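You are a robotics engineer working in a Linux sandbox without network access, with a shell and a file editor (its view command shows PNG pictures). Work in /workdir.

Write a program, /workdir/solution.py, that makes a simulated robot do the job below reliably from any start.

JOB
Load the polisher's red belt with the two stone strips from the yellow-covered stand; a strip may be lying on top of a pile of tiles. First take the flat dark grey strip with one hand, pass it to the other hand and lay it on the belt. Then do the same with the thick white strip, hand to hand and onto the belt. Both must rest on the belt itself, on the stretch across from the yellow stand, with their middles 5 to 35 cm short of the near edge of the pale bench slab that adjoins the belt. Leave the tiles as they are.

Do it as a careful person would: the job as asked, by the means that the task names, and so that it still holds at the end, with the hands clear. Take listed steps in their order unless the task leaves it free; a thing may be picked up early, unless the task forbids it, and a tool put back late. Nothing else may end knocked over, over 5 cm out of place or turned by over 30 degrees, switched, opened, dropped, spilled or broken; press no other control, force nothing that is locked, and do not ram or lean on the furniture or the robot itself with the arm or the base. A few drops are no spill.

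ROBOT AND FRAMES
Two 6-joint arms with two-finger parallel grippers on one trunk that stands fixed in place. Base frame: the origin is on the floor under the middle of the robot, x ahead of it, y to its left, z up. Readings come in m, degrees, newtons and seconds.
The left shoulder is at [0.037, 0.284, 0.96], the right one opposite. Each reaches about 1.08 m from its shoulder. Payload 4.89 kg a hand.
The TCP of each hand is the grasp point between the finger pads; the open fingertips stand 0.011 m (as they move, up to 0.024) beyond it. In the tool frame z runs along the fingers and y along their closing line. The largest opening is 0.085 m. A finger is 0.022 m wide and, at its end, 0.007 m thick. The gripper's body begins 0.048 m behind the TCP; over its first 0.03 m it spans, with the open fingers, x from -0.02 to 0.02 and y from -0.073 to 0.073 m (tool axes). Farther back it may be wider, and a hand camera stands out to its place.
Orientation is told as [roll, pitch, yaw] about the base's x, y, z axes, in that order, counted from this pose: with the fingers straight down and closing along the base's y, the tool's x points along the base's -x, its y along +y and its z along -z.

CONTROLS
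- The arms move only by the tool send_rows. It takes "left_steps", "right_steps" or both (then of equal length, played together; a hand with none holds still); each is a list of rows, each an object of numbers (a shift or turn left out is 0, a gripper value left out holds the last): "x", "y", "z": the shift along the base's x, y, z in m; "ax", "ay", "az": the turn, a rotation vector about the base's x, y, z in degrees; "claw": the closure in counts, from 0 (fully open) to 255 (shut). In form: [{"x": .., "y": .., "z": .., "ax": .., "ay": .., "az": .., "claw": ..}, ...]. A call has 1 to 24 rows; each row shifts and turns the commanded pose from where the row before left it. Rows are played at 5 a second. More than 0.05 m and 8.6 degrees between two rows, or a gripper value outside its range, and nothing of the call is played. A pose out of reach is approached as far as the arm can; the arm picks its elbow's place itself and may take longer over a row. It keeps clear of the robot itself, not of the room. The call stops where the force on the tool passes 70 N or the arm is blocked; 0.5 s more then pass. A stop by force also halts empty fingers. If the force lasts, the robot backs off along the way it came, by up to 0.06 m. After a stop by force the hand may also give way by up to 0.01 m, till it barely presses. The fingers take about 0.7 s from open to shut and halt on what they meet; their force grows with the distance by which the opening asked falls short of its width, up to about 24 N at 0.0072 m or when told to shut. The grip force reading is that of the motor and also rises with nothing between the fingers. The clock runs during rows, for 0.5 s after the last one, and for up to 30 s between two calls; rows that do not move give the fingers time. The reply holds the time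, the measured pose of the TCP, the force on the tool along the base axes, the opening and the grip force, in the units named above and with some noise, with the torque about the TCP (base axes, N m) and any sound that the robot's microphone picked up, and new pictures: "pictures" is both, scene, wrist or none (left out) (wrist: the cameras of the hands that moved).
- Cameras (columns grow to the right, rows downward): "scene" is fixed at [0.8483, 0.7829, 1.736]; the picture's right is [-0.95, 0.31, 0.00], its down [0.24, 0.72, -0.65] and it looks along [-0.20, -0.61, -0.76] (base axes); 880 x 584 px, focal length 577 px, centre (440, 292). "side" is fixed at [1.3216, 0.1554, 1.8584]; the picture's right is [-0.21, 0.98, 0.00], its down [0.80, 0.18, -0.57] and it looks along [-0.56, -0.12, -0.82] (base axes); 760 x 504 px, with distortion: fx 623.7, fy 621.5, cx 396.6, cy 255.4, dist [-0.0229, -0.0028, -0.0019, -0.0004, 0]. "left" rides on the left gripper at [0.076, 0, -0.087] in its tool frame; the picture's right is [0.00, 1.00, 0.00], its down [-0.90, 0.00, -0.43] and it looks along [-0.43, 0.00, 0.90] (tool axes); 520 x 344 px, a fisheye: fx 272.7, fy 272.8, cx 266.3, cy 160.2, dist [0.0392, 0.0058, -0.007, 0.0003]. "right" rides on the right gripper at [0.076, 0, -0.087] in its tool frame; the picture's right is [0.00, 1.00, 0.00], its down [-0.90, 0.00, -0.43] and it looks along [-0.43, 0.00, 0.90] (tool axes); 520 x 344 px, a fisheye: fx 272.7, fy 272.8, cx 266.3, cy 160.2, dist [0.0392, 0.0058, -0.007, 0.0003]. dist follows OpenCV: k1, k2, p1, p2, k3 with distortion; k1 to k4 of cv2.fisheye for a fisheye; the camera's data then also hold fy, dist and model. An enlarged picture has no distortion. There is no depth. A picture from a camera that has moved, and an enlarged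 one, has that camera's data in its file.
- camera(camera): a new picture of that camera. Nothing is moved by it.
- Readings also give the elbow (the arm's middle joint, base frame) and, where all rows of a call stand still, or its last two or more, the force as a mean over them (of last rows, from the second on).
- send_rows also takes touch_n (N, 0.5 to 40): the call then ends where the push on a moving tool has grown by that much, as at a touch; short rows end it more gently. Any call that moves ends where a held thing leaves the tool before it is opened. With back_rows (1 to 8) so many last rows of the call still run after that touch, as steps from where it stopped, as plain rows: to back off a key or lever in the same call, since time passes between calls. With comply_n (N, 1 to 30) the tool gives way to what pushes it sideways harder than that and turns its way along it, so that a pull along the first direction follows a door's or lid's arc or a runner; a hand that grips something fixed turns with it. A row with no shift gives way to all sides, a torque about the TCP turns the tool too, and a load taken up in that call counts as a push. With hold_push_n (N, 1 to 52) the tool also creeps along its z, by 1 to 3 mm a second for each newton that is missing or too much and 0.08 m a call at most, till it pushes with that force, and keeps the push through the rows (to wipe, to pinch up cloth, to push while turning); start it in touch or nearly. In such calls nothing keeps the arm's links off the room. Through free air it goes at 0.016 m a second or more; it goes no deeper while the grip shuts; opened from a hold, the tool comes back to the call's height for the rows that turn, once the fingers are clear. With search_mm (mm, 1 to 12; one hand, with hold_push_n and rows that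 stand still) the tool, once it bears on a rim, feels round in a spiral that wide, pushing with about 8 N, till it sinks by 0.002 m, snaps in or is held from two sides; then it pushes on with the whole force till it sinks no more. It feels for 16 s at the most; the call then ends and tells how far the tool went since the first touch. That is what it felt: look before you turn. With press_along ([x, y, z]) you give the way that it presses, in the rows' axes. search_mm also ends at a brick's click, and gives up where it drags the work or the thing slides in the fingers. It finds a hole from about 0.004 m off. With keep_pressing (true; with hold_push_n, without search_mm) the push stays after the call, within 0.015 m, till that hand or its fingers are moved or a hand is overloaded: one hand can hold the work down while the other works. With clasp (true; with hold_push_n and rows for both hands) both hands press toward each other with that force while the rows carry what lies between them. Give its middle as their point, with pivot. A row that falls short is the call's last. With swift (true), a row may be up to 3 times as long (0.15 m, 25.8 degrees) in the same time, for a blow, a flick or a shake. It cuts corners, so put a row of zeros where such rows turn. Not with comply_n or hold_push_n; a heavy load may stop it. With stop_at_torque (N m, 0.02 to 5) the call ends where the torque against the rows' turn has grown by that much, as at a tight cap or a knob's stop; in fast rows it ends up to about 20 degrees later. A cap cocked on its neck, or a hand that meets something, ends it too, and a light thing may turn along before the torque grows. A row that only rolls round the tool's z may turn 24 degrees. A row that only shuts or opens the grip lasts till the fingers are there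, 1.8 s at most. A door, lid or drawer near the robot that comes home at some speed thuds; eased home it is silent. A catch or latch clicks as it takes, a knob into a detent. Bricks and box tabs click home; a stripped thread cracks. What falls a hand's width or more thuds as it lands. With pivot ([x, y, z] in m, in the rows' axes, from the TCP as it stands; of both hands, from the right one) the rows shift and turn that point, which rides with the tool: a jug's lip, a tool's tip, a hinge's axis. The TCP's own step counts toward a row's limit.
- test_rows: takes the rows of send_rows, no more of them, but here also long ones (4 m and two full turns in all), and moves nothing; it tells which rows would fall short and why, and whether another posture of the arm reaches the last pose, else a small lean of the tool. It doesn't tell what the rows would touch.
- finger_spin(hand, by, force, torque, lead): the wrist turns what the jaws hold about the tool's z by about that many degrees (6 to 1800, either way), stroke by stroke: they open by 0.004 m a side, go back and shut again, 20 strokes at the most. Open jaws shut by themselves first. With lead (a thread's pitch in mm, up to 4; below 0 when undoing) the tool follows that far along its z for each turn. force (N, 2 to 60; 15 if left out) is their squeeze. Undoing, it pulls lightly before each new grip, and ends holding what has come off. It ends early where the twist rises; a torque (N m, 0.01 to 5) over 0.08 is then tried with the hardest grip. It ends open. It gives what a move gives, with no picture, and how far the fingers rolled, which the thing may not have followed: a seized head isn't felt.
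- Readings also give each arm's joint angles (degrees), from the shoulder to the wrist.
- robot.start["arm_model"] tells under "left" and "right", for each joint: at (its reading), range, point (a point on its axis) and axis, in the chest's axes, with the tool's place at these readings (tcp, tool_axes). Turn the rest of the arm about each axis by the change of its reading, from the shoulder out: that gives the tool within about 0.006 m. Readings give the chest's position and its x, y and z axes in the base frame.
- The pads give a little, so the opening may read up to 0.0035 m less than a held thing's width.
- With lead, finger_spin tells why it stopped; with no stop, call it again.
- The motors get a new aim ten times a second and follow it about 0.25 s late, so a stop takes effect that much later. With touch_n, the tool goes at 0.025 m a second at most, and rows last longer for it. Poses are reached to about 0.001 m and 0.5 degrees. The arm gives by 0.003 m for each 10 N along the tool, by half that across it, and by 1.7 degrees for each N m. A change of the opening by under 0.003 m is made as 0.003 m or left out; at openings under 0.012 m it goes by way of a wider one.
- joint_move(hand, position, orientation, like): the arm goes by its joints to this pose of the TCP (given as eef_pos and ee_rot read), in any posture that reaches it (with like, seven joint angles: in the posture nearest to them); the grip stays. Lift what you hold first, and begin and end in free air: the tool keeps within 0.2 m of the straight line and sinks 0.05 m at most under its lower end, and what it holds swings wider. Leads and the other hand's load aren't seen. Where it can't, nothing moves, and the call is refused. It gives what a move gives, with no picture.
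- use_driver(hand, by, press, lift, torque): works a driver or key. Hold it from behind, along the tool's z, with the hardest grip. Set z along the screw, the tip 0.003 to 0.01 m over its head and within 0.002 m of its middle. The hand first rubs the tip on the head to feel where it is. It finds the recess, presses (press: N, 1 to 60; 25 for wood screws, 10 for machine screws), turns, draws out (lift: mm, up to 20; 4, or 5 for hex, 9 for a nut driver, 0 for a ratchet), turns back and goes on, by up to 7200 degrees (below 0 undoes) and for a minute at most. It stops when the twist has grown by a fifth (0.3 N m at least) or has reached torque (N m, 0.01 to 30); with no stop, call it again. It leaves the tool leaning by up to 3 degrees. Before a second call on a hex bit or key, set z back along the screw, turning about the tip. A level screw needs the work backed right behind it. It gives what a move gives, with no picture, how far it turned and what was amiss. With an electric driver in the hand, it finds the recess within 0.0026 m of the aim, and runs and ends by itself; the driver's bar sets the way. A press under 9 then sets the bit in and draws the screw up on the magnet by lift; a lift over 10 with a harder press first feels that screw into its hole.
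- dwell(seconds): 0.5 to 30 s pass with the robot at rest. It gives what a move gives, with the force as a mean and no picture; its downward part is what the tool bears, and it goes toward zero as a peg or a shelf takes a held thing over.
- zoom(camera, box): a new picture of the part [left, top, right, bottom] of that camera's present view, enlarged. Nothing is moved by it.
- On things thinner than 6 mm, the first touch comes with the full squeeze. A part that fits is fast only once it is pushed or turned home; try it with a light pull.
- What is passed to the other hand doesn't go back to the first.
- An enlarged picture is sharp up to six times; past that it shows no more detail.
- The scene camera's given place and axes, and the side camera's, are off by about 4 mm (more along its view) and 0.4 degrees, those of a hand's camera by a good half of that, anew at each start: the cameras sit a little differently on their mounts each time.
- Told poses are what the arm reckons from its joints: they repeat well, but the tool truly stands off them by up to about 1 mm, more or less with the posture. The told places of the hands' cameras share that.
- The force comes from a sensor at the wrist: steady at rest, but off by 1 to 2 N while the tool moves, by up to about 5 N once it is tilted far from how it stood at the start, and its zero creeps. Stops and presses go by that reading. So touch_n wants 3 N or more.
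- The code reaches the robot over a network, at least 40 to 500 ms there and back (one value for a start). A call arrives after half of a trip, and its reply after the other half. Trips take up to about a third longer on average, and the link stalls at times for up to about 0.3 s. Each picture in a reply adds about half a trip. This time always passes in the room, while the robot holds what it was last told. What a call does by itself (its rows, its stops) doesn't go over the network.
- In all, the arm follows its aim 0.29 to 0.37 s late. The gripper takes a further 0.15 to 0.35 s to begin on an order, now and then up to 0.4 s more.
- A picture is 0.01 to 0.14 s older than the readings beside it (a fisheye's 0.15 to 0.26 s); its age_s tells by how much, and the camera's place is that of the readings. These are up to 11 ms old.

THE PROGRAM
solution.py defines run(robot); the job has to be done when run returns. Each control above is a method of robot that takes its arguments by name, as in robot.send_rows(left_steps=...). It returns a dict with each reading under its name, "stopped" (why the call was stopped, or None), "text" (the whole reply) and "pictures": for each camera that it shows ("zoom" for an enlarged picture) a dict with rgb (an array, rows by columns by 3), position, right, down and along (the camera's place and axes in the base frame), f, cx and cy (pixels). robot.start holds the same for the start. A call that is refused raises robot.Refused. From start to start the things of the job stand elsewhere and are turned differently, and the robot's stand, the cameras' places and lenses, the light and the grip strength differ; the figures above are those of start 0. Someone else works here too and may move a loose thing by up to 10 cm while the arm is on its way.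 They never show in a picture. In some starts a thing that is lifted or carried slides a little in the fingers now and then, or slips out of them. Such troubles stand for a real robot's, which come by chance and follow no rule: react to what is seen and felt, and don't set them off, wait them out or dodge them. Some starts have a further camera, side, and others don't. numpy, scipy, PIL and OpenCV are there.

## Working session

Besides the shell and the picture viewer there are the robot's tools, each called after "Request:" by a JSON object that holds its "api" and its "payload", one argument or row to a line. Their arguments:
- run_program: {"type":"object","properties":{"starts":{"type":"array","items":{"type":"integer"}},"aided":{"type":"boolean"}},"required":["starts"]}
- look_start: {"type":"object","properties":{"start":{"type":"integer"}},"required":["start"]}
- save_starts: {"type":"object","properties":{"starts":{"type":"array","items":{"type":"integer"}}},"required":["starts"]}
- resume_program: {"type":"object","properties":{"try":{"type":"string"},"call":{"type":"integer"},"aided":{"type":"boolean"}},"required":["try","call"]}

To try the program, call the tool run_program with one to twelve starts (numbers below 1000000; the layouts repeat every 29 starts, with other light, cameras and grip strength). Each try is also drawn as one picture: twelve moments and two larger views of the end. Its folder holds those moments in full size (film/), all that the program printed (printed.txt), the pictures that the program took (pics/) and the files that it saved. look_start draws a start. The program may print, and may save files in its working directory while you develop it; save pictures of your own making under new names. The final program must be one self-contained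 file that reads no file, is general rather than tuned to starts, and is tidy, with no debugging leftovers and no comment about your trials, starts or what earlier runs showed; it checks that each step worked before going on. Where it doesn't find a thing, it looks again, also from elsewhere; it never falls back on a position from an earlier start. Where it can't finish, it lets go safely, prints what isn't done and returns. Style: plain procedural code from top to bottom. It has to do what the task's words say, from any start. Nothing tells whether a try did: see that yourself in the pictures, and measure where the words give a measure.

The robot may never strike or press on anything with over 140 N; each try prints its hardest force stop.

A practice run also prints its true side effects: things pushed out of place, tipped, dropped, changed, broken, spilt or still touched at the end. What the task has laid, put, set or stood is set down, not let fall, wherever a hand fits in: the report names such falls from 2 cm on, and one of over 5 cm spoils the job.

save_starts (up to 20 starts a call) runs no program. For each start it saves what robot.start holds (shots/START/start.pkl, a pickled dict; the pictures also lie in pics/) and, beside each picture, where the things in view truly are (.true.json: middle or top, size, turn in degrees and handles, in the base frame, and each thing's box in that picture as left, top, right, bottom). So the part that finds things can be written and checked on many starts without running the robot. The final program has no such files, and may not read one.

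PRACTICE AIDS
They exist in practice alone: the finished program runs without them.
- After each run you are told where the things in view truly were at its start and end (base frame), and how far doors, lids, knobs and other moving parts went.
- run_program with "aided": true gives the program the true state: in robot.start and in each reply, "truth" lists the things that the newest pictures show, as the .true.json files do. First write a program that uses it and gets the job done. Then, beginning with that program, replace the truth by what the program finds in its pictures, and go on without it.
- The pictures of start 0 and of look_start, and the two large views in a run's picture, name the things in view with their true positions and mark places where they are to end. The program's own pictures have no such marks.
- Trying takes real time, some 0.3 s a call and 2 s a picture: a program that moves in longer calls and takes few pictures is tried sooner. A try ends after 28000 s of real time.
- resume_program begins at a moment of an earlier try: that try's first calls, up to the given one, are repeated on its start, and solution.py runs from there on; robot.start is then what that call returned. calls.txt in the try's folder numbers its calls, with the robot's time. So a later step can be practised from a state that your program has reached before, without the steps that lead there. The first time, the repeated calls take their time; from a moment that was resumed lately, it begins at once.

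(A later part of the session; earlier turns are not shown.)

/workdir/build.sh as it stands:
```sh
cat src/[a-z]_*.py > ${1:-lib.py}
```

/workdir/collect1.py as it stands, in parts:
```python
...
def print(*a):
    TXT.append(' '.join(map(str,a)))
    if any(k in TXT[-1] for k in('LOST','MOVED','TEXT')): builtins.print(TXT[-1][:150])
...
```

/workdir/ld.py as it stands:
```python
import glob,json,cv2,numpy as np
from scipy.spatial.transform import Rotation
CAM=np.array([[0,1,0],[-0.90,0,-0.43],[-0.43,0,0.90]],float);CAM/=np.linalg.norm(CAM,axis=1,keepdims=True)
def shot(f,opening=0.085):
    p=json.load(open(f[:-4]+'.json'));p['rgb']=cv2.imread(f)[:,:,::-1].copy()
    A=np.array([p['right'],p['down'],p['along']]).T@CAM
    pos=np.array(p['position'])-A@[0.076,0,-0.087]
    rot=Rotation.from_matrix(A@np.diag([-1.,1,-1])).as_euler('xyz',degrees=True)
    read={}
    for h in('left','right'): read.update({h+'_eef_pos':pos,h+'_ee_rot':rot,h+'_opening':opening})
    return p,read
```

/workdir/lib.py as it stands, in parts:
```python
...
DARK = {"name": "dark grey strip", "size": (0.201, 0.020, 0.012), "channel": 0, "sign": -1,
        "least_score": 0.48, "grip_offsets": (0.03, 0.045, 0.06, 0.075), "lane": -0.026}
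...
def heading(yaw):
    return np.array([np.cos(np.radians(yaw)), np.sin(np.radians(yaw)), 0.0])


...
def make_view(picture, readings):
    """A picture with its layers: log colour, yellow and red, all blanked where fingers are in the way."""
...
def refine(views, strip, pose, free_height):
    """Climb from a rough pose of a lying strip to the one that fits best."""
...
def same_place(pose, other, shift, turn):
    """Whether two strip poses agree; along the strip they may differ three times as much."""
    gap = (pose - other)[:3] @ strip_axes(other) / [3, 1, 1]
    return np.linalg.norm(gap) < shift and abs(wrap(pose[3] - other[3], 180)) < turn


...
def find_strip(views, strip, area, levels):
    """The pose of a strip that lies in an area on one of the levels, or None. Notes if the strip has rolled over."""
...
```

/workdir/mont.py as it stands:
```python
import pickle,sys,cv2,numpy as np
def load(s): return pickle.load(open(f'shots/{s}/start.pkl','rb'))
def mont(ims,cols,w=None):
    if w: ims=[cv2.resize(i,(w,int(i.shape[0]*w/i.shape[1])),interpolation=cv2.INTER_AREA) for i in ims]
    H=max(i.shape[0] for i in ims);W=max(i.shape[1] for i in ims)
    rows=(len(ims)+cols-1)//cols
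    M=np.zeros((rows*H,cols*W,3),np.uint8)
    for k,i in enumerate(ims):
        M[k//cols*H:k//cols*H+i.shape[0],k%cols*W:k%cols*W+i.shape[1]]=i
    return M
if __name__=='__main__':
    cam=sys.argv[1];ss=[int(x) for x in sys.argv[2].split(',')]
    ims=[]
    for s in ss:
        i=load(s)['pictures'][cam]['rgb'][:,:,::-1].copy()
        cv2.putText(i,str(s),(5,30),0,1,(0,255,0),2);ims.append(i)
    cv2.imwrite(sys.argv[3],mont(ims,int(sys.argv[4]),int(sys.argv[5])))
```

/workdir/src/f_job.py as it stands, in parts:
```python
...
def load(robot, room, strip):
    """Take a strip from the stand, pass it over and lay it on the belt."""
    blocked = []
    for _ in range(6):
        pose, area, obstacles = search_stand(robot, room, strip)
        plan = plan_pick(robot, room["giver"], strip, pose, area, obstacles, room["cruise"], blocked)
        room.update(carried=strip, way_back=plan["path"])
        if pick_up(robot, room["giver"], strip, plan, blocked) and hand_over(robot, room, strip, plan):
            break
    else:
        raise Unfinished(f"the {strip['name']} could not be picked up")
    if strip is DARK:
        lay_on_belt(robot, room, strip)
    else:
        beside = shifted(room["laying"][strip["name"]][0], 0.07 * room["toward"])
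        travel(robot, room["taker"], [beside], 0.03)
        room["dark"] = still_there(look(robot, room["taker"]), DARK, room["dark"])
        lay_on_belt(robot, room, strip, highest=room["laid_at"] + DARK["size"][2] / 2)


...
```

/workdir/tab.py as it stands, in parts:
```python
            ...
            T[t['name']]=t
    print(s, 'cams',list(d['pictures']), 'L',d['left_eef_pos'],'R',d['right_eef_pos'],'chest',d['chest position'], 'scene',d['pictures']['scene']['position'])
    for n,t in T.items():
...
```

```bash
cd /workdir && cat > seq.py <<'E'
import sys,glob,os
for s in sys.argv[1:]:
    r=sorted(glob.glob('runs/*_start'+s))[-1]
    L=[l.split() for l in open(r+'/calls.txt')]
    pics=sorted(os.path.basename(f)[:-4] for f in glob.glob(r+'/pics/*.png') if not os.path.basename(f).startswith('000'))
    out=[];k=0;t=0
    for n,tt,_,c in L:
        d=float(tt)-t;t=float(tt)
        if c in('camera','zoom'):
            if out and out[-1]=='D': out.pop()
            out.append('['+pics[k][:5]+']');k+=1
        elif c=='dwell': out.append('D')
        elif c=='test_rows': out.append('T')
        else: out.append('%.1f'%d)
    print(s,' '.join(out));print()
E
mv seq.py sq.py; python3 sq.py 4014 4013 4016 4017 4018
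```

```text
4014 2.5 [003_l] 2.5 [007_r] 1.5 [010_r] 1.6 [014_r] T T 1.8 1.7 [021_l] 2.0 [024_l] 1.7 [028_l] 2.5 [031_l] T 4.1 2.4 10.3 1.6 1.0 [042_l] 1.1 5.6 1.0 2.3 1.6 1.0 3.4 2.1 1.8 [056_r] 5.6 1.0 [061_r] 2.6 2.4 3.8 2.3 2.2 1.8 3.6 4.4 1.3 4.1 2.1 1.2 1.6 1.6 2.5 1.2 [085_r] 1.4 [088_r] 2.8 2.0 [093_l] 1.8 [096_l] 1.6 [100_l] 1.7 [103_l] T 1.8 2.2 3.6 1.0 [112_l] 1.0 5.6 2.0 1.0 2.4 1.7 1.0 1.6 2.9 1.8 [126_r] 4.5 [129_r] 2.5 2.4 3.6 2.3 2.2 1.8 3.5 4.8 [142_r] 1.5 1.5 4.2 3.1 1.1 1.6 1.5 2.4 1.2 [154_r] 1.6 [157_r] 3.2

4013 3.2 [003_l] 3.1 [007_r] 1.7 [010_r] 1.7 [014_r] T T 1.9 1.8 [021_l] 1.9 [024_l] 1.7 [028_l] 1.8 [031_l] T 3.2 2.4 10.1 1.1 2.0 [042_l] 1.1 4.7 1.4 1.2 3.4 2.4 3.2 [054_l] 1.9 [058_l] 1.7 [061_l] 1.8 [065_l] T 3.3 2.3 10.2 1.2 1.0 [076_l] 1.2 5.3 1.0 2.4 1.4 1.0 3.4 2.3 1.8 [089_r] 5.7 1.0 [094_r] 2.6 2.4 3.8 2.4 2.2 1.6 3.6 4.2 1.4 4.1 2.5 1.2 1.6 1.6 2.6 1.2 [116_r] 1.7 [119_r] 2.8 2.0 [124_l] 2.8 [127_l] 2.6 [130_l] 1.8 [134_l] T 1.8 2.4 3.0 1.0 [142_l] 1.1 5.6 1.9 1.1 2.2 1.6 1.0 1.4 2.8 1.8 [155_r] 4.3 [159_r] 2.6 2.4 3.6 2.4 2.2 1.5 3.6 4.5 [170_r] 1.6 1.3 4.2 3.1 1.4 1.6 1.6 2.4 1.2 [183_r] 1.7 [186_r] 3.1

4016 2.8 [003_l] 2.5 [007_r] 1.5 [010_r] 1.6 [014_r] T T 1.7 1.5 [021_l] 1.8 [024_l] 1.6 [028_l] 1.5 [031_l] T 2.9 2.3 10.3 1.9 0.9 [042_l] 0.9 5.0 0.9 2.3 1.2 D 0.8 0.9 3.5 2.7 3.0 [059_l] 2.7 [062_l] 2.4 [066_l] 2.4 [070_l] T 3.1 2.3 10.3 1.8 0.9 [081_l] 0.9 5.0 0.9 2.3 1.3 0.9 3.5 2.0 1.7 [094_r] 5.6 [098_r] 2.5 2.3 3.5 2.3 2.1 1.7 3.4 4.3 1.3 3.9 2.1 1.1 1.7 1.4 2.5 1.1 [120_r] 1.4 [123_r] 2.9 1.9 [127_l] 2.6 [131_l] 2.4 [134_l] 1.6 [137_l] T 2.6 3.1 3.9 0.9 [146_l] 1.0 5.5 1.3 0.9 2.3 1.7 0.9 1.7 2.9 1.7 [159_r] 4.2 [163_r] 2.5 2.3 3.8 2.3 2.3 1.7 3.4 4.6 [174_r] 1.4 1.4 4.0 3.0 1.1 1.4 1.6 2.5 1.1 [186_r] 1.6 [189_r] 2.9

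4017 3.5 [003_l] [004_z] 3.0 [008_r] 1.7 [012_r] 1.9 [015_r] T T 1.8 1.8 [022_l] 2.0 [026_l] 1.7 [030_l] 1.7 [033_l] T 3.7 2.4 10.4 1.3 1.0 [044_l] 2.0 5.7 1.2 2.6 1.6 D 1.8 1.1 3.4 2.6 3.6 [062_l] 2.8 [066_l] [067_z] 2.6 [070_l] [071_z] [072_z] 2.6 [076_l] T 3.5 2.5 10.4 1.2 1.2 [086_l] 1.1 5.6 1.1 2.4 1.6 1.0 3.4 2.6 1.9 [099_r] 5.7 1.4 [104_r] 2.4 2.4 3.6 2.4 2.4 1.8 3.6 5.5 2.3 4.5 2.2 1.4 1.6 1.6 2.4 1.3 [126_r] 1.7 [129_r] 2.9 2.3 [134_l] 1.9 [137_l] 1.9 [140_l] 1.7 [143_l] [144_z] [145_z] T 1.9 2.4 3.3 1.1 [153_l] [154_z] [155_z] 1.1 5.7 2.2 1.0 2.2 1.8 1.1 1.6 3.2 1.8 [169_r] 4.3 [172_r] 2.6 2.4 3.8 2.4 2.3 1.8 3.6 5.1 [184_r] 1.5 1.5 4.6 3.1 1.5 1.6 1.6 2.4 1.2 [196_r] 1.9 [199_r] 3.4

4018 2.9 [003_l] 3.0 [007_r] 1.4 [010_r] 1.5 [014_r] T T T T 2.0 1.5 [023_l] 1.8 [026_l] 1.6 [030_l] 1.6 [033_l] T 3.7 2.3 10.1 1.0 1.9 [044_l] 1.0 5.3 1.0 2.3 1.1 D 0.9 1.1 3.4 2.5 3.7 [062_l] 2.0 [065_l] 1.6 [069_l] 1.6 [072_l] T 3.7 2.3 10.1 1.1 1.9 [083_l] 1.0 1.1 3.1 2.3 3.7 [092_l] 1.8 [095_l] 1.6 [098_l] 1.5 [102_l] T 3.7 2.3 10.1 1.1 0.9 [112_l] 1.0 5.2 0.9 2.3 1.3 D 0.9 0.9 3.3 2.5 3.7 [127_l] 2.0 [131_l] 1.5 [134_l] 1.6 [137_l] T 3.7 2.5 10.1 1.0 1.9 [147_l] 1.0 5.3 0.9 2.3 1.3 1.1 3.3 2.7 1.7 [159_r] 5.6 2.9 [164_r] 2.2 2.5 3.5 2.2 2.0 1.7 3.5 3.3 1.3 4.3 1.9 1.3 1.5 1.3 2.3 1.1 [184_r] 1.6 [187_r] 2.7 2.9 [192_l] 1.8 [195_l] 1.6 [198_l] 1.6 [201_l] T 1.9 2.1 2.9 0.9 [209_l] 1.0 5.5 1.9 0.9 2.1 1.7 0.9 1.3 3.1 1.7 [222_r] 5.5 1.6 [227_r] 2.4 2.3 3.6 2.3 2.1 1.7 3.5 4.0 [238_r] 1.5 1.5 4.4 3.0 1.3 1.5 1.4 2.4 1.1 [250_r] 1.7 [253_r] 4.9
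```

```bash
cd /workdir && python3 -c "
import cv2,glob
from mont import mont
n=[(4013,'021'),(4013,'042'),(4013,'054'),(4013,'076'),(4016,'021'),(4016,'042'),(4016,'059'),(4016,'081'),(4017,'022'),(4017,'044'),(4017,'062'),(4017,'086'),(4018,'023'),(4018,'044'),(4018,'062'),(4018,'083'),(4018,'092'),(4018,'112'),(4018,'127'),(4018,'147')]
ims=[]
for s,k in n:
    i=cv2.imread(glob.glob(f'runs/040_start{s}/pics/{k}_*.png')[0]);cv2.putText(i,f'{s} {k}',(5,30),0,1,(0,255,0),2);ims.append(i)
cv2.imwrite('/tmp/m.png',mont(ims,4,420))
"
```

```text
(no output)
```

View /tmp/m.png

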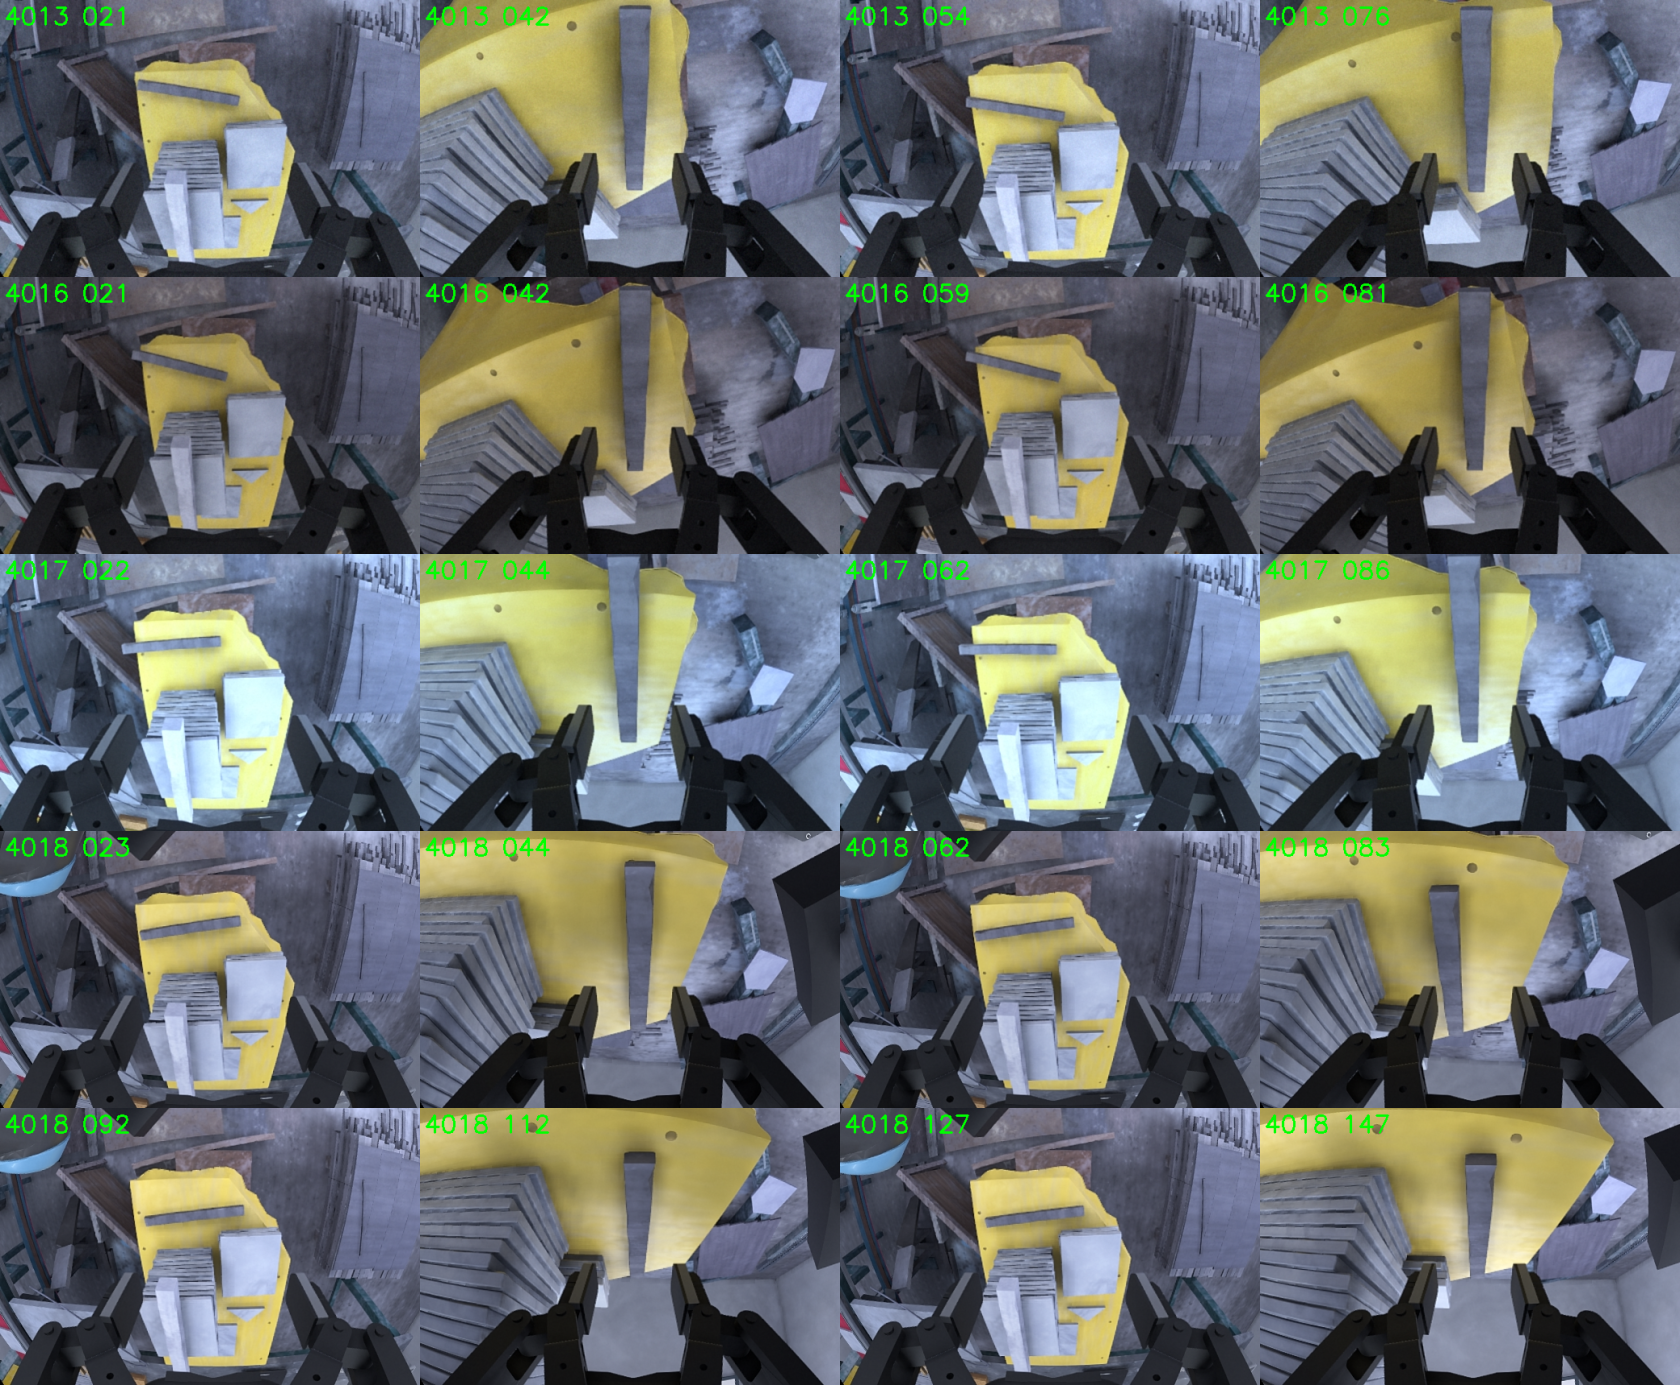

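```bash
cd /workdir && grep -n 'range(6)' src/f_job.py && sed -i 's/for _ in range(6):/for _ in range(10):/' src/f_job.py && sh build.sh solution.py && cp solution.py v/final_v6.py && diff v/final_v5.py v/final_v6.py; python3 -c "import solution"
```

```text
219:    for _ in range(6):
838c838
<     for _ in range(6):
---
>     for _ in range(10):
```

Request:
{"api": "run_program", "payload": {
  "starts": [4025,4026,4027,4028,4029,4030,4031,4032,4033,4034,4035,4036]
}}

```text
start 4025: the program ran to its end; ended at 232 s after 133 calls; force stops 0; side effects: none; picture: runs/041_start4025/film.png
truly, at the start (base frame, m): broken stone strip middle [0.693, 0.42, 0.806], turned -83.0 degrees; start of the belt top [0.8, -0.406, 0.83], turned -90.0 degrees; stone strip middle [0.869, 0.415, 0.984], turned 0.0 degrees; raw tile middle [0.868, 0.421, 0.964], turned -85.0 degrees; raw tile middle [0.877, 0.42, 0.954], turned -87.0 degrees; raw tile middle [0.873, 0.422, 0.944], turned -88.0 degrees; raw tile middle [0.871, 0.423, 0.934], turned -87.0 degrees; raw tile middle [0.868, 0.423, 0.924], turned -88.0 degrees
truly, at the end (base frame, m): broken stone strip middle [0.815, -0.44, 0.836], turned 0.0 degrees; start of the belt top [0.8, -0.406, 0.83], turned -90.0 degrees; stone strip middle [0.816, -0.39, 0.845], turned -179.0 degrees
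truly, parts that move: far guide roller turns from 0 (shut) to 360 (open) degrees: 0 at the start, 0 to 0 on the way, 0 at the end; near guide roller turns from 0 (shut) to 360 (open) degrees: 0 at the start, 0 to 0 on the way, 0 at the end
Both strips lie on the belt.

start 4026: the program ran to its end; ended at 272 s after 160 calls; force stops 0; side effects: none; picture: runs/041_start4026/film.png
truly, at the start (base frame, m): broken stone strip middle [0.707, 0.397, 0.806], turned -86.0 degrees; start of the belt top [0.8, -0.406, 0.83], turned -90.0 degrees; stone strip middle [0.869, 0.415, 0.984], turned 0.0 degrees; raw tile middle [0.868, 0.422, 0.964], turned -85.0 degrees; raw tile middle [0.877, 0.42, 0.954], turned -87.0 degrees; raw tile middle [0.873, 0.422, 0.944], turned -88.0 degrees; raw tile middle [0.871, 0.424, 0.934], turned -87.0 degrees; raw tile middle [0.868, 0.424, 0.924], turned -88.0 degrees; raw tile middle [0.877, 0.422, 0.914], turned -88.0 degrees; raw tile middle [0.874, 0.419, 0.904], turned -87.0 degrees
truly, at the end (base frame, m): broken stone strip middle [0.821, -0.441, 0.836], turned 0.0 degrees; start of the belt top [0.8, -0.406, 0.83], turned -90.0 degrees; stone strip middle [0.824, -0.391, 0.845], turned -180.0 degrees
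truly, parts that move: far guide roller turns from 0 (shut) to 360 (open) degrees: 0 at the start, 0 to 0 on the way, 0 at the end; near guide roller turns from 0 (shut) to 360 (open) degrees: 0 at the start, 0 to 0 on the way, 0 at the end
Both strips lie on the belt.

start 4027: the program ran to its end; ended at 399 s after 196 calls; force stops 0; side effects: none; picture: runs/041_start4027/film.png
truly, at the start (base frame, m): broken stone strip middle [0.674, 0.435, 0.806], turned 77.0 degrees; start of the belt top [0.8, -0.406, 0.83], turned -90.0 degrees; stone strip middle [0.869, 0.415, 0.984], turned 0.0 degrees
truly, at the end (base frame, m): broken stone strip middle [0.825, -0.441, 0.836], turned -180.0 degrees; start of the belt top [0.8, -0.406, 0.83], turned -90.0 degrees; stone strip middle [0.826, -0.391, 0.845], turned -180.0 degrees
truly, parts that move: far guide roller turns from 0 (shut) to 360 (open) degrees: 0 at the start, 0 to 0 on the way, 0 at the end; near guide roller turns from 0 (shut) to 360 (open) degrees: 0 at the start, 0 to 0 on the way, 0 at the end
Both strips lie on the belt.

start 4028: the program ran to its end; ended at 233 s after 131 calls; force stops 0; side effects: none; picture: runs/041_start4028/film.png
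truly, at the start (base frame, m): broken stone strip middle [0.688, 0.428, 0.806], turned 92.0 degrees; start of the belt top [0.8, -0.406, 0.83], turned -90.0 degrees; stone strip middle [0.869, 0.415, 0.984], turned 0.0 degrees; raw tile middle [0.868, 0.421, 0.964], turned -85.0 degrees; raw tile middle [0.877, 0.42, 0.954], turned -87.0 degrees; raw tile middle [0.873, 0.422, 0.944], turned -88.0 degrees; raw tile middle [0.871, 0.423, 0.934], turned -87.0 degrees; raw tile middle [0.868, 0.423, 0.924], turned -88.0 degrees; raw tile middle [0.877, 0.421, 0.914], turned -88.0 degrees; raw tile middle [0.874, 0.419, 0.904], turned -88.0 degrees; raw tile middle [0.869, 0.419, 0.894], turned -89.0 degrees; raw tile middle [0.868, 0.418, 0.884], turned -87.0 degrees
truly, at the end (base frame, m): broken stone strip middle [0.823, -0.438, 0.836], turned 179.0 degrees; start of the belt top [0.8, -0.406, 0.83], turned -90.0 degrees; stone strip middle [0.821, -0.388, 0.845], turned 180.0 degrees
truly, parts that move: far guide roller turns from 0 (shut) to 360 (open) degrees: 0 at the start, 0 to 0 on the way, 0 at the end; near guide roller turns from 0 (shut) to 360 (open) degrees: 0 at the start, 0 to 0 on the way, 0 at the end
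Both strips lie on the belt.

start 4029: the program ran to its end; ended at 267 s after 131 calls; force stops 0; side effects: none; picture: runs/041_start4029/film.png
truly, at the start (base frame, m): broken stone strip middle [0.737, 0.394, 0.806], turned 73.0 degrees; start of the belt top [0.85, -0.406, 0.83], turned -90.0 degrees; stone strip middle [0.919, 0.415, 0.984], turned 0.0 degrees; raw tile middle [0.918, 0.421, 0.964], turned -85.0 degrees; raw tile middle [0.927, 0.42, 0.954], turned -87.0 degrees; raw tile middle [0.923, 0.422, 0.944], turned -88.0 degrees; raw tile middle [0.921, 0.423, 0.934], turned -87.0 degrees
truly, at the end (base frame, m): broken stone strip middle [0.869, -0.439, 0.836], turned -180.0 degrees; start of the belt top [0.85, -0.406, 0.83], turned -90.0 degrees; stone strip middle [0.868, -0.389, 0.845], turned -180.0 degrees
truly, parts that move: far guide roller turns from 0 (shut) to 360 (open) degrees: 0 at the start, 0 to 0 on the way, 0 at the end; near guide roller turns from 0 (shut) to 360 (open) degrees: 0 at the start, 0 to 0 on the way, 0 at the end
Both strips lie on the belt.

start 4030: the program ran to its end; ended at 311 s after 177 calls; force stops 0; side effects: none; picture: runs/041_start4030/film.png
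truly, at the start (base frame, m): broken stone strip middle [0.664, 0.409, 0.806], turned -98.0 degrees; start of the belt top [0.8, -0.406, 0.83], turned -90.0 degrees; stone strip middle [0.869, 0.415, 0.984], turned 0.0 degrees
truly, at the end (base frame, m): broken stone strip middle [0.817, -0.437, 0.836], turned -1.0 degrees; start of the belt top [0.8, -0.406, 0.83], turned -90.0 degrees; stone strip middle [0.82, -0.387, 0.845], turned 180.0 degrees
truly, parts that move: far guide roller turns from 0 (shut) to 360 (open) degrees: 0 at the start, 0 to 0 on the way, 0 at the end; near guide roller turns from 0 (shut) to 360 (open) degrees: 0 at the start, 0 to 0 on the way, 0 at the end
Both strips lie on the belt.

start 4031: the program ran to its end; ended at 486 s after 244 calls; force stops 0; side effects: none; picture: runs/041_start4031/film.png
truly, at the start (base frame, m): broken stone strip middle [0.665, 0.429, 0.806], turned -101.0 degrees; start of the belt top [0.8, -0.406, 0.83], turned -90.0 degrees; stone strip middle [0.869, 0.415, 0.984], turned 0.0 degrees
truly, at the end (base frame, m): broken stone strip middle [0.831, -0.442, 0.836], turned 0.0 degrees; start of the belt top [0.8, -0.406, 0.83], turned -90.0 degrees; stone strip middle [0.829, -0.391, 0.845], turned -180.0 degrees
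truly, parts that move: far guide roller turns from 0 (shut) to 360 (open) degrees: 0 at the start, 0 to 0 on the way, 0 at the end; near guide roller turns from 0 (shut) to 360 (open) degrees: 0 at the start, 0 to 0 on the way, 0 at the end
Both strips lie on the belt.

start 4032: the program ran to its end; ended at 235 s after 130 calls; force stops 0; side effects: none; picture: runs/041_start4032/film.png
truly, at the start (base frame, m): broken stone strip middle [0.684, 0.414, 0.806], turned -99.0 degrees; start of the belt top [0.8, -0.406, 0.83], turned -90.0 degrees; stone strip middle [0.869, 0.415, 0.984], turned 0.0 degrees
truly, at the end (base frame, m): broken stone strip middle [0.835, -0.443, 0.836], turned 0.0 degrees; start of the belt top [0.8, -0.406, 0.83], turned -90.0 degrees; stone strip middle [0.834, -0.393, 0.845], turned 180.0 degrees
truly, parts that move: far guide roller turns from 0 (shut) to 360 (open) degrees: 0 at the start, 0 to 0 on the way, 0 at the end; near guide roller turns from 0 (shut) to 360 (open) degrees: 0 at the start, 0 to 0 on the way, 0 at the end
Both strips lie on the belt.

start 4033: the program ran to its end; ended at 289 s after 133 calls; force stops 0; side effects: none; picture: runs/041_start4033/film.png
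truly, at the start (base frame, m): broken stone strip middle [0.727, 0.395, 0.806], turned 65.0 degrees; start of the belt top [0.85, -0.406, 0.83], turned -90.0 degrees; stone strip middle [0.919, 0.415, 0.984], turned 0.0 degrees
truly, at the end (base frame, m): broken stone strip middle [0.866, -0.44, 0.836], turned 180.0 degrees; start of the belt top [0.85, -0.406, 0.83], turned -90.0 degrees; stone strip middle [0.87, -0.389, 0.845], turned 180.0 degrees
truly, parts that move: far guide roller turns from 0 (shut) to 360 (open) degrees: 0 at the start, 0 to 0 on the way, 0 at the end; near guide roller turns from 0 (shut) to 360 (open) degrees: 0 at the start, 0 to 0 on the way, 0 at the end
Both strips lie on the belt.

start 4034: the program ran to its end; ended at 294 s after 165 calls; force stops 0; side effects: none; picture: runs/041_start4034/film.png
truly, at the start (base frame, m): broken stone strip middle [0.755, 0.375, 0.806], turned 50.0 degrees; start of the belt top [0.85, -0.406, 0.83], turned -90.0 degrees; stone strip middle [0.919, 0.415, 0.984], turned 0.0 degrees
truly, at the end (base frame, m): broken stone strip middle [0.885, -0.441, 0.836], turned -180.0 degrees; start of the belt top [0.85, -0.406, 0.83], turned -90.0 degrees; stone strip middle [0.879, -0.392, 0.845], turned -180.0 degrees
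truly, parts that move: far guide roller turns from 0 (shut) to 360 (open) degrees: 0 at the start, 0 to 0 on the way, 0 at the end; near guide roller turns from 0 (shut) to 360 (open) degrees: 0 at the start, 0 to 0 on the way, 0 at the end; tail drum turns from 0 (shut) to 360 (open) degrees: 0 at the start, 0 to 0 on the way, 0 at the end
Both strips lie on the belt.

start 4035: the program ran to its end; ended at 264 s after 130 calls; force stops 0; side effects: none; picture: runs/041_start4035/film.png
truly, at the start (base frame, m): broken stone strip middle [0.699, 0.38, 0.806], turned 58.0 degrees; start of the belt top [0.8, -0.406, 0.83], turned -90.0 degrees; stone strip middle [0.869, 0.415, 0.984], turned 0.0 degrees
truly, at the end (base frame, m): broken stone strip middle [0.817, -0.439, 0.836], turned 180.0 degrees; start of the belt top [0.8, -0.406, 0.83], turned -90.0 degrees; stone strip middle [0.821, -0.39, 0.845], turned -180.0 degrees
truly, parts that move: far guide roller turns from 0 (shut) to 360 (open) degrees: 0 at the start, 0 to 0 on the way, 0 at the end; near guide roller turns from 0 (shut) to 360 (open) degrees: 0 at the start, 0 to 0 on the way, 0 at the end
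Both strips lie on the belt.

start 4036: the program ran to its end; ended at 239 s after 131 calls; force stops 0; side effects: none; picture: runs/041_start4036/film.png
truly, at the start (base frame, m): broken stone strip middle [0.671, 0.383, 0.806], turned -92.0 degrees; start of the belt top [0.8, -0.406, 0.83], turned -90.0 degrees; stone strip middle [0.869, 0.415, 0.984], turned 0.0 degrees
truly, at the end (base frame, m): broken stone strip middle [0.832, -0.438, 0.836], turned 0.0 degrees; start of the belt top [0.8, -0.406, 0.83], turned -90.0 degrees; stone strip middle [0.83, -0.389, 0.845], turned 180.0 degrees
truly, parts that move: far guide roller turns from 0 (shut) to 360 (open) degrees: 0 at the start, 0 to 0 on the way, 0 at the end; near guide roller turns from 0 (shut) to 360 (open) degrees: 0 at the start, 0 to 0 on the way, 0 at the end
Both strips lie on the belt.
```

```bash
cd /workdir && python3 sq.py 4026 4027 4030 4031 4034
```

```text
4026 2.3 [003_l] 3.0 [007_r] 1.4 [010_r] 1.6 [014_r] T T 1.7 1.7 [021_l] 2.1 [024_l] 1.6 [028_l] 1.6 [031_l] T 3.5 2.3 10.1 1.5 0.9 [042_l] 1.2 5.1 1.0 2.3 1.3 1.0 3.3 2.3 1.8 [056_r] 5.6 1.3 [061_r] 2.2 2.2 3.5 2.3 2.1 1.8 3.5 4.3 D 1.0 1.3 2.1 0.9 1.6 1.5 2.5 1.2 [086_r] 1.6 [089_r] T 1.5 2.4 2.2 0.9 [097_r] 1.0 5.0 1.0 2.3 1.3 1.0 1.1 0.9 1.3 3.8 2.1 1.1 1.6 1.5 2.5 1.2 [118_r] 1.6 [122_r] 3.0 2.2 [126_l] 1.8 [130_l] 1.6 [133_l] 1.6 [136_l] T 1.8 2.4 3.5 0.9 [144_l] 1.0 5.5 1.6 1.0 2.3 1.5 0.9 1.6 2.9 1.8 [158_r] 4.2 [162_r] 2.5 2.1 3.6 2.3 2.3 1.7 3.6 4.6 [173_r] 1.5 1.3 4.1 3.1 1.1 1.5 1.5 2.4 1.1 [186_r] 1.5 [189_r] 3.1

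4027 3.2 [003_l] 3.0 [007_r] 1.8 [010_r] 2.0 [014_r] T T 1.9 2.0 [021_l] 2.9 [025_l] 2.7 [028_l] 1.8 [032_l] T 3.3 2.5 10.2 1.7 2.1 [044_l] 1.2 5.5 1.1 2.2 1.7 1.3 1.7 D 2.5 2.7 3.2 [061_l] 2.9 [065_l] 2.7 [068_l] 2.0 [072_l] [073_z] T 4.4 2.5 10.2 1.3 1.1 [084_l] 1.2 5.7 1.3 1.1 2.5 1.8 D 1.0 1.1 3.5 2.7 3.5 [101_l] 2.1 [104_l] 1.8 [108_l] [109_z] [110_z] 2.0 [113_l] T 3.3 2.5 10.3 1.6 1.1 [123_l] 1.3 5.6 1.1 2.4 1.7 1.1 3.5 2.3 1.9 [136_r] 5.8 [139_r] 2.8 2.4 3.7 2.3 2.3 1.9 3.6 4.5 1.5 4.1 2.3 1.3 1.9 1.7 2.7 1.3 [160_r] 1.6 [163_r] 3.0 2.0 [168_l] 2.0 [171_l] 1.9 [174_l] 1.9 [177_l] T 2.7 3.4 3.4 1.1 [185_l] [186_z] [187_z] 1.3 5.6 2.0 1.1 2.5 2.0 1.1 1.7 3.1 1.9 [200_r] 4.5 [204_r] 2.7 2.5 3.7 2.5 2.3 1.6 3.7 4.7 [215_r] 1.6 1.5 4.5 3.2 1.4 1.7 1.7 2.5 1.3 [227_r] 1.6 [230_r] 3.4

4030 2.8 [003_l] [004_z] 2.8 [008_r] 1.6 [011_r] 1.9 [015_r] T T 1.7 1.7 [022_l] [023_z] 1.8 [026_l] [027_z] 1.7 [031_l] [032_z] 2.5 [036_l] [037_z] T 4.0 2.3 10.4 1.1 0.9 [048_l] [049_z] 1.0 5.4 0.9 2.4 2.3 1.3 1.0 3.3 2.5 3.3 [065_l] [066_z] 1.9 [069_l] [070_z] 1.7 [074_l] [075_z] 1.6 [078_l] [079_z] T 3.1 2.3 10.1 1.6 2.0 [089_l] [090_z] 1.0 5.6 0.9 2.2 1.5 1.1 3.5 2.1 1.8 [103_r] 5.6 1.1 [108_r] 2.6 2.3 3.6 2.3 2.3 1.6 4.3 4.2 1.4 4.1 2.2 1.1 1.6 1.5 2.5 1.1 [130_r] 1.6 [133_r] 2.6 2.7 [138_l] [139_z] 2.7 [142_l] [143_z] 2.5 [146_l] [147_z] 1.6 [151_l] [152_z] T 2.5 2.3 3.4 1.0 [160_l] [161_z] [162_z] 1.0 5.5 1.7 1.0 2.3 1.5 0.9 1.6 2.9 1.8 [175_r] 4.2 [179_r] 2.5 2.3 3.8 2.3 2.1 1.6 3.7 4.4 [190_r] 1.6 1.3 4.2 3.0 1.1 1.5 1.7 2.5 1.1 [202_r] 1.6 [205_r] 3.1

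4031 3.6 [003_l] 2.5 [007_r] 1.6 [010_r] 1.5 [014_r] T T 2.6 1.5 [021_l] 1.8 [024_l] 1.8 [028_l] 1.6 [031_l] T 3.1 2.3 10.1 1.5 1.9 [042_l] 1.0 5.4 0.9 2.4 1.5 D 0.9 1.0 3.3 2.7 3.2 [060_l] 2.6 [064_l] 1.6 [067_l] 2.5 [071_l] T 3.9 2.3 10.1 1.5 0.9 [082_l] 1.0 0.9 3.3 2.3 3.2 [090_l] 1.9 [094_l] 2.5 [097_l] 1.6 [101_l] T 3.9 2.4 10.1 1.4 1.0 [111_l] 1.1 5.3 0.9 2.3 1.4 D 0.9 0.9 3.3 2.7 3.4 [126_l] 1.9 [129_l] 2.5 [133_l] 1.7 [136_l] T 3.9 2.4 10.3 1.1 0.9 [146_l] 1.1 5.6 0.9 2.3 1.6 0.9 1.4 D 2.5 2.6 3.1 [161_l] 2.7 [164_l] 2.5 [167_l] 1.6 [170_l] T 3.2 2.3 10.1 1.5 0.9 [180_l] 1.0 5.4 0.9 2.1 1.6 0.9 3.3 2.3 1.7 [192_r] 5.8 [195_r] 2.5 2.3 3.6 2.3 2.3 1.8 3.5 4.3 1.3 4.2 2.1 1.3 1.5 1.5 2.5 1.2 [215_r] 1.6 [218_r] 2.8 1.9 [223_l] 2.6 [226_l] 2.4 [229_l] 1.6 [232_l] T 2.5 3.0 3.2 1.0 [240_l] 1.0 5.5 1.9 0.9 2.4 1.7 0.9 1.6 3.0 1.7 [253_r] 4.2 [256_r] 2.5 2.4 3.7 2.3 2.3 1.5 3.6 4.5 [267_r] 1.4 1.5 4.3 3.0 1.3 1.6 1.5 2.5 1.2 [279_r] 1.6 [282_r] 3.2

4034 3.1 [003_l] 2.6 [007_r] 1.6 [010_r] 1.6 [014_r] T T 1.7 1.6 [021_l] 2.7 [024_l] 2.5 [028_l] 1.6 [031_l] T 2.3 2.5 10.1 1.5 2.0 [041_l] 1.1 5.1 1.0 2.3 1.3 1.2 3.3 2.5 1.7 [056_r] 5.0 [060_r] 2.5 2.3 3.6 2.3 2.1 1.8 3.5 4.5 1.6 4.1 2.2 1.1 1.5 1.6 2.5 1.1 [084_r] 1.4 [087_r] 2.5 2.3 [092_l] 2.7 [096_l] 2.5 [099_l] 1.6 [102_l] T 2.6 2.3 3.4 1.0 [111_l] 1.1 5.5 1.8 0.9 2.1 1.8 1.0 1.5 3.1 1.8 [125_r] 4.4 [129_r] 2.5 2.1 3.6 2.3 2.3 1.6 3.5 5.1 [141_r] 3.2 2.2 4.0 2.2 2.0 1.5 2.2 2.3 1.1 [153_r] 1.4 [157_r] 3.0 [160_r] 1.4 [163_r] T 1.3 2.4 1.9 0.9 [171_r] 1.0 5.5 1.6 1.0 2.3 1.5 1.0 1.1 3.4 1.3 4.1 2.5 1.2 1.5 1.5 2.6 1.1 [192_r] 1.6 [195_r] 3.4
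```

View /workdir/runs/041_start4031/film.png

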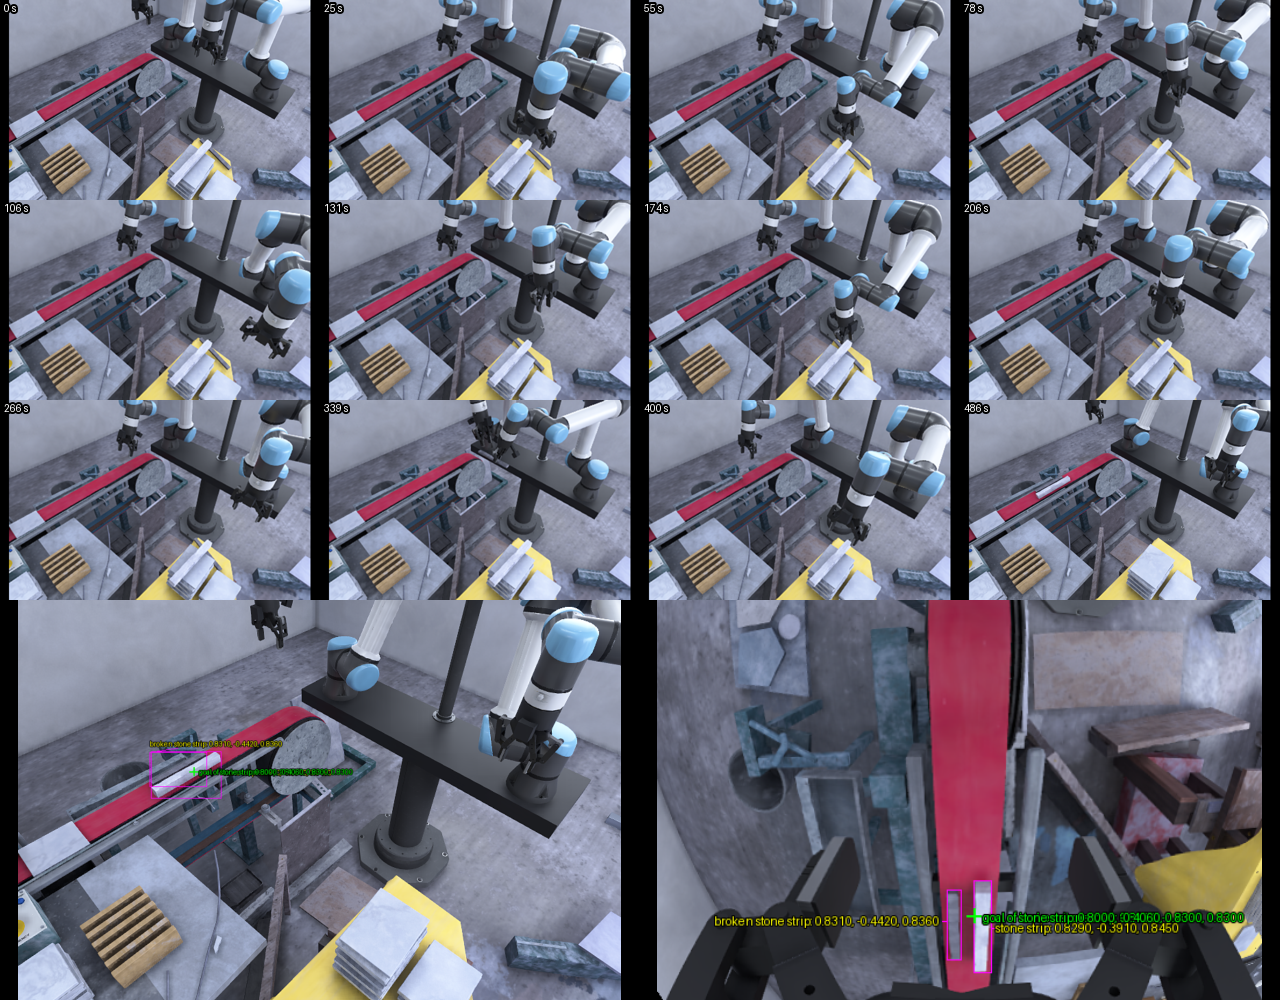

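```bash
cd /workdir && python3 -c "
import cv2,glob
from mont import mont
n=[(4026,'061'),(4026,'086'),(4026,'097'),(4026,'118'),(4034,'084'),(4034,'141'),(4034,'153'),(4034,'160'),(4030,'022'),(4030,'048'),(4030,'065'),(4030,'089')]
ims=[]
for s,k in n:
    i=cv2.imread(glob.glob(f'runs/041_start{s}/pics/{k}_*.png')[0]);cv2.putText(i,f'{s} {k}',(5,30),0,1,(0,255,0),2);ims.append(i)
cv2.imwrite('/tmp/m.png',mont(ims,4,440))
"
```

```text
(no output)
```

View /tmp/m.png

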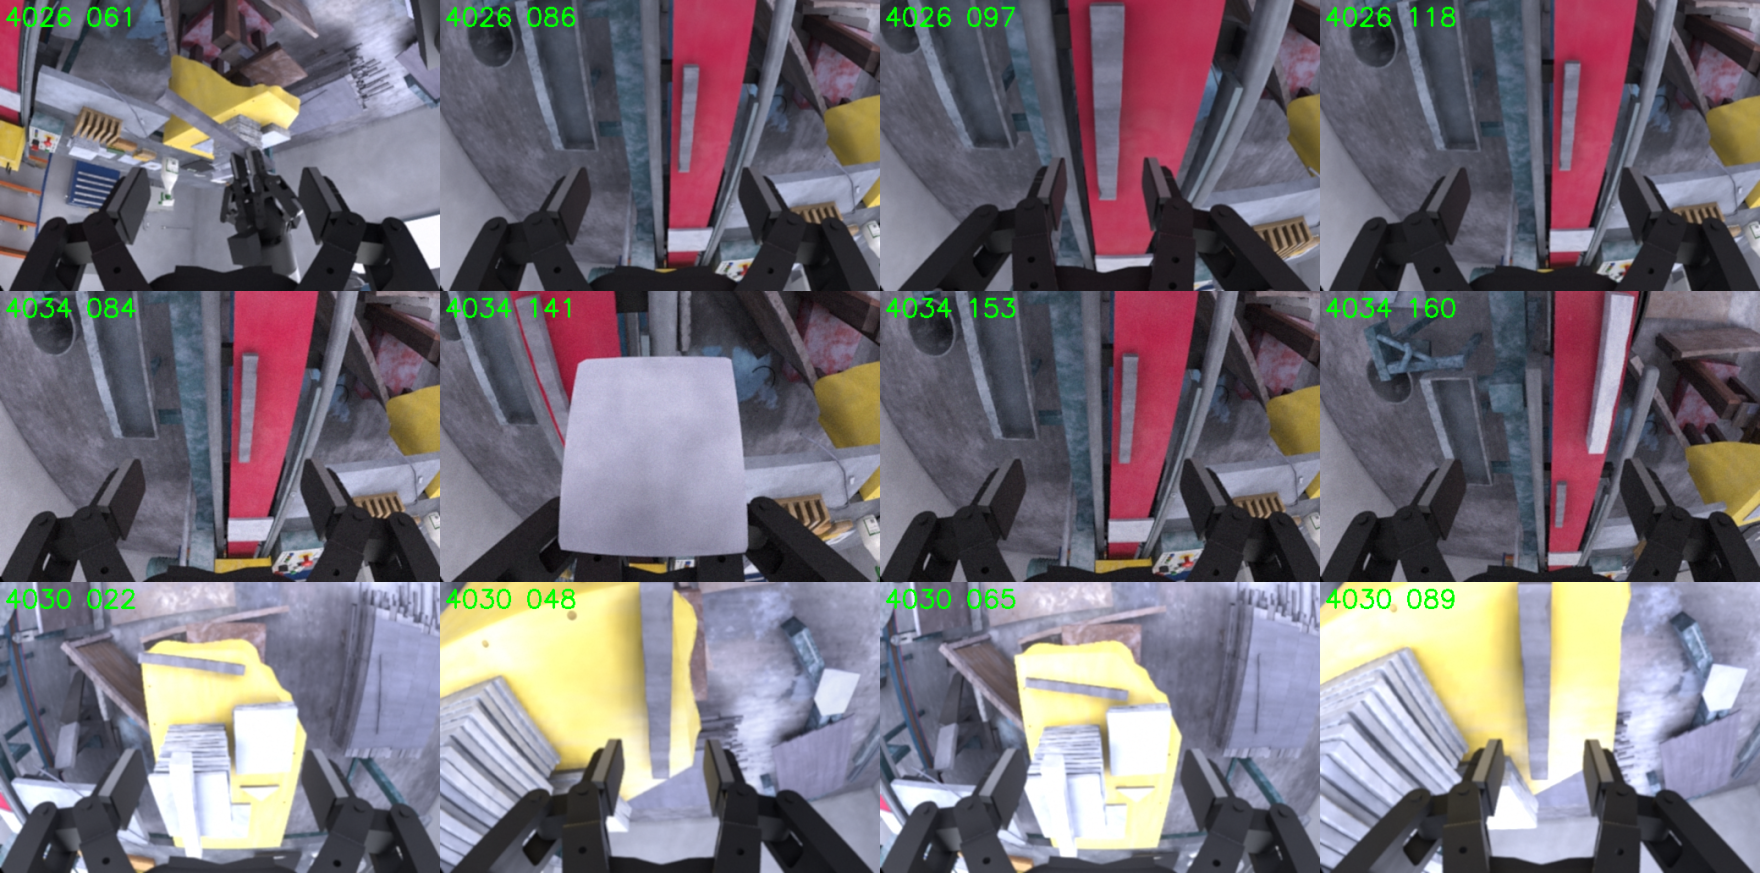

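```bash
cd /workdir && cat > t23.py <<'E'
from ld import *
import lib,re,os,sys
from lib import *
from mont import mont
np.set_printoptions(precision=3,suppress=True,linewidth=200)
ims=[]
for r in sorted(glob.glob('runs/037_*')+glob.glob('runs/04[01]_*')):
    fs=sorted(glob.glob(r+'/pics/*_right.png'))[1:]
    S=[(f,*shot(f)) for f in fs]
    # the side look: lean 18, height about 0.97
    k=[i for i,(f,p,rd) in enumerate(S) if abs(rd['right_eef_pos'][2]-0.971)<0.01]
    if not k: print(r,'none');continue
    k=k[0];f=S[k][0]
    prev=[i for i in range(k) if abs(S[i][2]['right_eef_pos'][2]-1.048)<0.01][-2:]
    views=[make_view(S[i][1],S[i][2]) for i in prev]
    c=np.mean([S[i][2]['right_eef_pos'] for i in prev],0);d=S[prev[1]][2]['right_eef_pos']-S[prev[0]][2]['right_eef_pos'];yaw=np.degrees(np.arctan2(d[1],d[0]))-90
    area=np.float32([(c+a*heading(yaw)+b*heading(yaw+90))[:2] for a,b in((-.3,-.043),(.35,-.043),(.35,.043),(-.3,.043))])
    D=dict(DARK);pose=find_strip(views,D,area,[0.828])
    v=make_view(*shot(f,0.026));seen,score=refine([v],D,pose,False)
    print(r[-4:],'%.2f'%score,same_place(seen,pose,0.01,4),(seen-pose)[:4],flush=True)
    i=cv2.imread(f);cv2.putText(i,'%s %.2f'%(r[-4:],score),(300,30),0,1,(0,255,0),2);ims.append((score,i))
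ims.sort(key=lambda e:e[0])
cv2.imwrite('/tmp/m.png',mont([i for _,i in ims[:6]+ims[-2:]],4,400))
E
python3 t23.py
```

```text
4001 0.82 True [ 0.001 -0.     0.     0.   ]
4002 0.81 True [0.002 0.001 0.    0.   ]
4003 0.81 True [0.    0.001 0.    0.5  ]
4004 0.83 True [0.001 0.    0.    0.   ]
4005 0.69 True [-0.003 -0.001  0.     0.   ]
4006 0.81 True [0.    0.001 0.    0.   ]
4007 0.83 True [ 0.001 -0.002  0.     0.5  ]
4008 0.75 True [-0.001  0.001  0.     0.   ]
4009 0.78 True [-0.004  0.     0.     0.5  ]
4010 0.81 True [ 0.001 -0.     0.     0.5  ]
4011 0.79 True [0.002 0.002 0.    0.5  ]
4012 0.73 True [0.001 0.002 0.    0.   ]
4013 0.79 True [0.    0.001 0.    0.   ]
4014 0.81 True [0.001 0.001 0.    0.5  ]
4015 0.82 True [0. 0. 0. 0.]
4016 0.79 True [0.001 0.001 0.    0.   ]
4017 0.77 True [-0.005 -0.002  0.     0.5  ]
4018 0.80 True [-0.001 -0.002  0.     0.5  ]
4019 0.83 True [-0.003 -0.001  0.     0.   ]
4020 0.81 True [0.  0.  0.  0.5]
4021 0.82 True [0.002 0.001 0.    0.5  ]
4022 0.80 True [-0.004 -0.003  0.     0.   ]
4023 0.74 True [ 0.002 -0.002  0.     0.   ]
4024 0.83 True [-0.004 -0.002  0.     0.   ]
4025 0.83 True [ 0.001 -0.     0.     0.5  ]
4026 0.81 True [0.002 0.001 0.    0.5  ]
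4027 0.82 True [-0.004 -0.001  0.     0.   ]
4028 0.83 True [-0. -0.  0.  0.]
4029 0.83 True [ 0.    -0.001  0.     0.   ]
4030 0.80 True [ 0.002 -0.001  0.     0.   ]
4031 0.82 True [-0.005 -0.001  0.     0.   ]
4032 0.77 True [0.    0.002 0.    0.   ]
4033 0.83 True [0.002 0.001 0.    0.   ]
4034 0.62 False [-0.073 -0.003  0.     0.5  ]
4035 0.84 True [-0.002 -0.001  0.     0.5  ]
4036 0.83 True [0.001 0.    0.    0.5  ]
```

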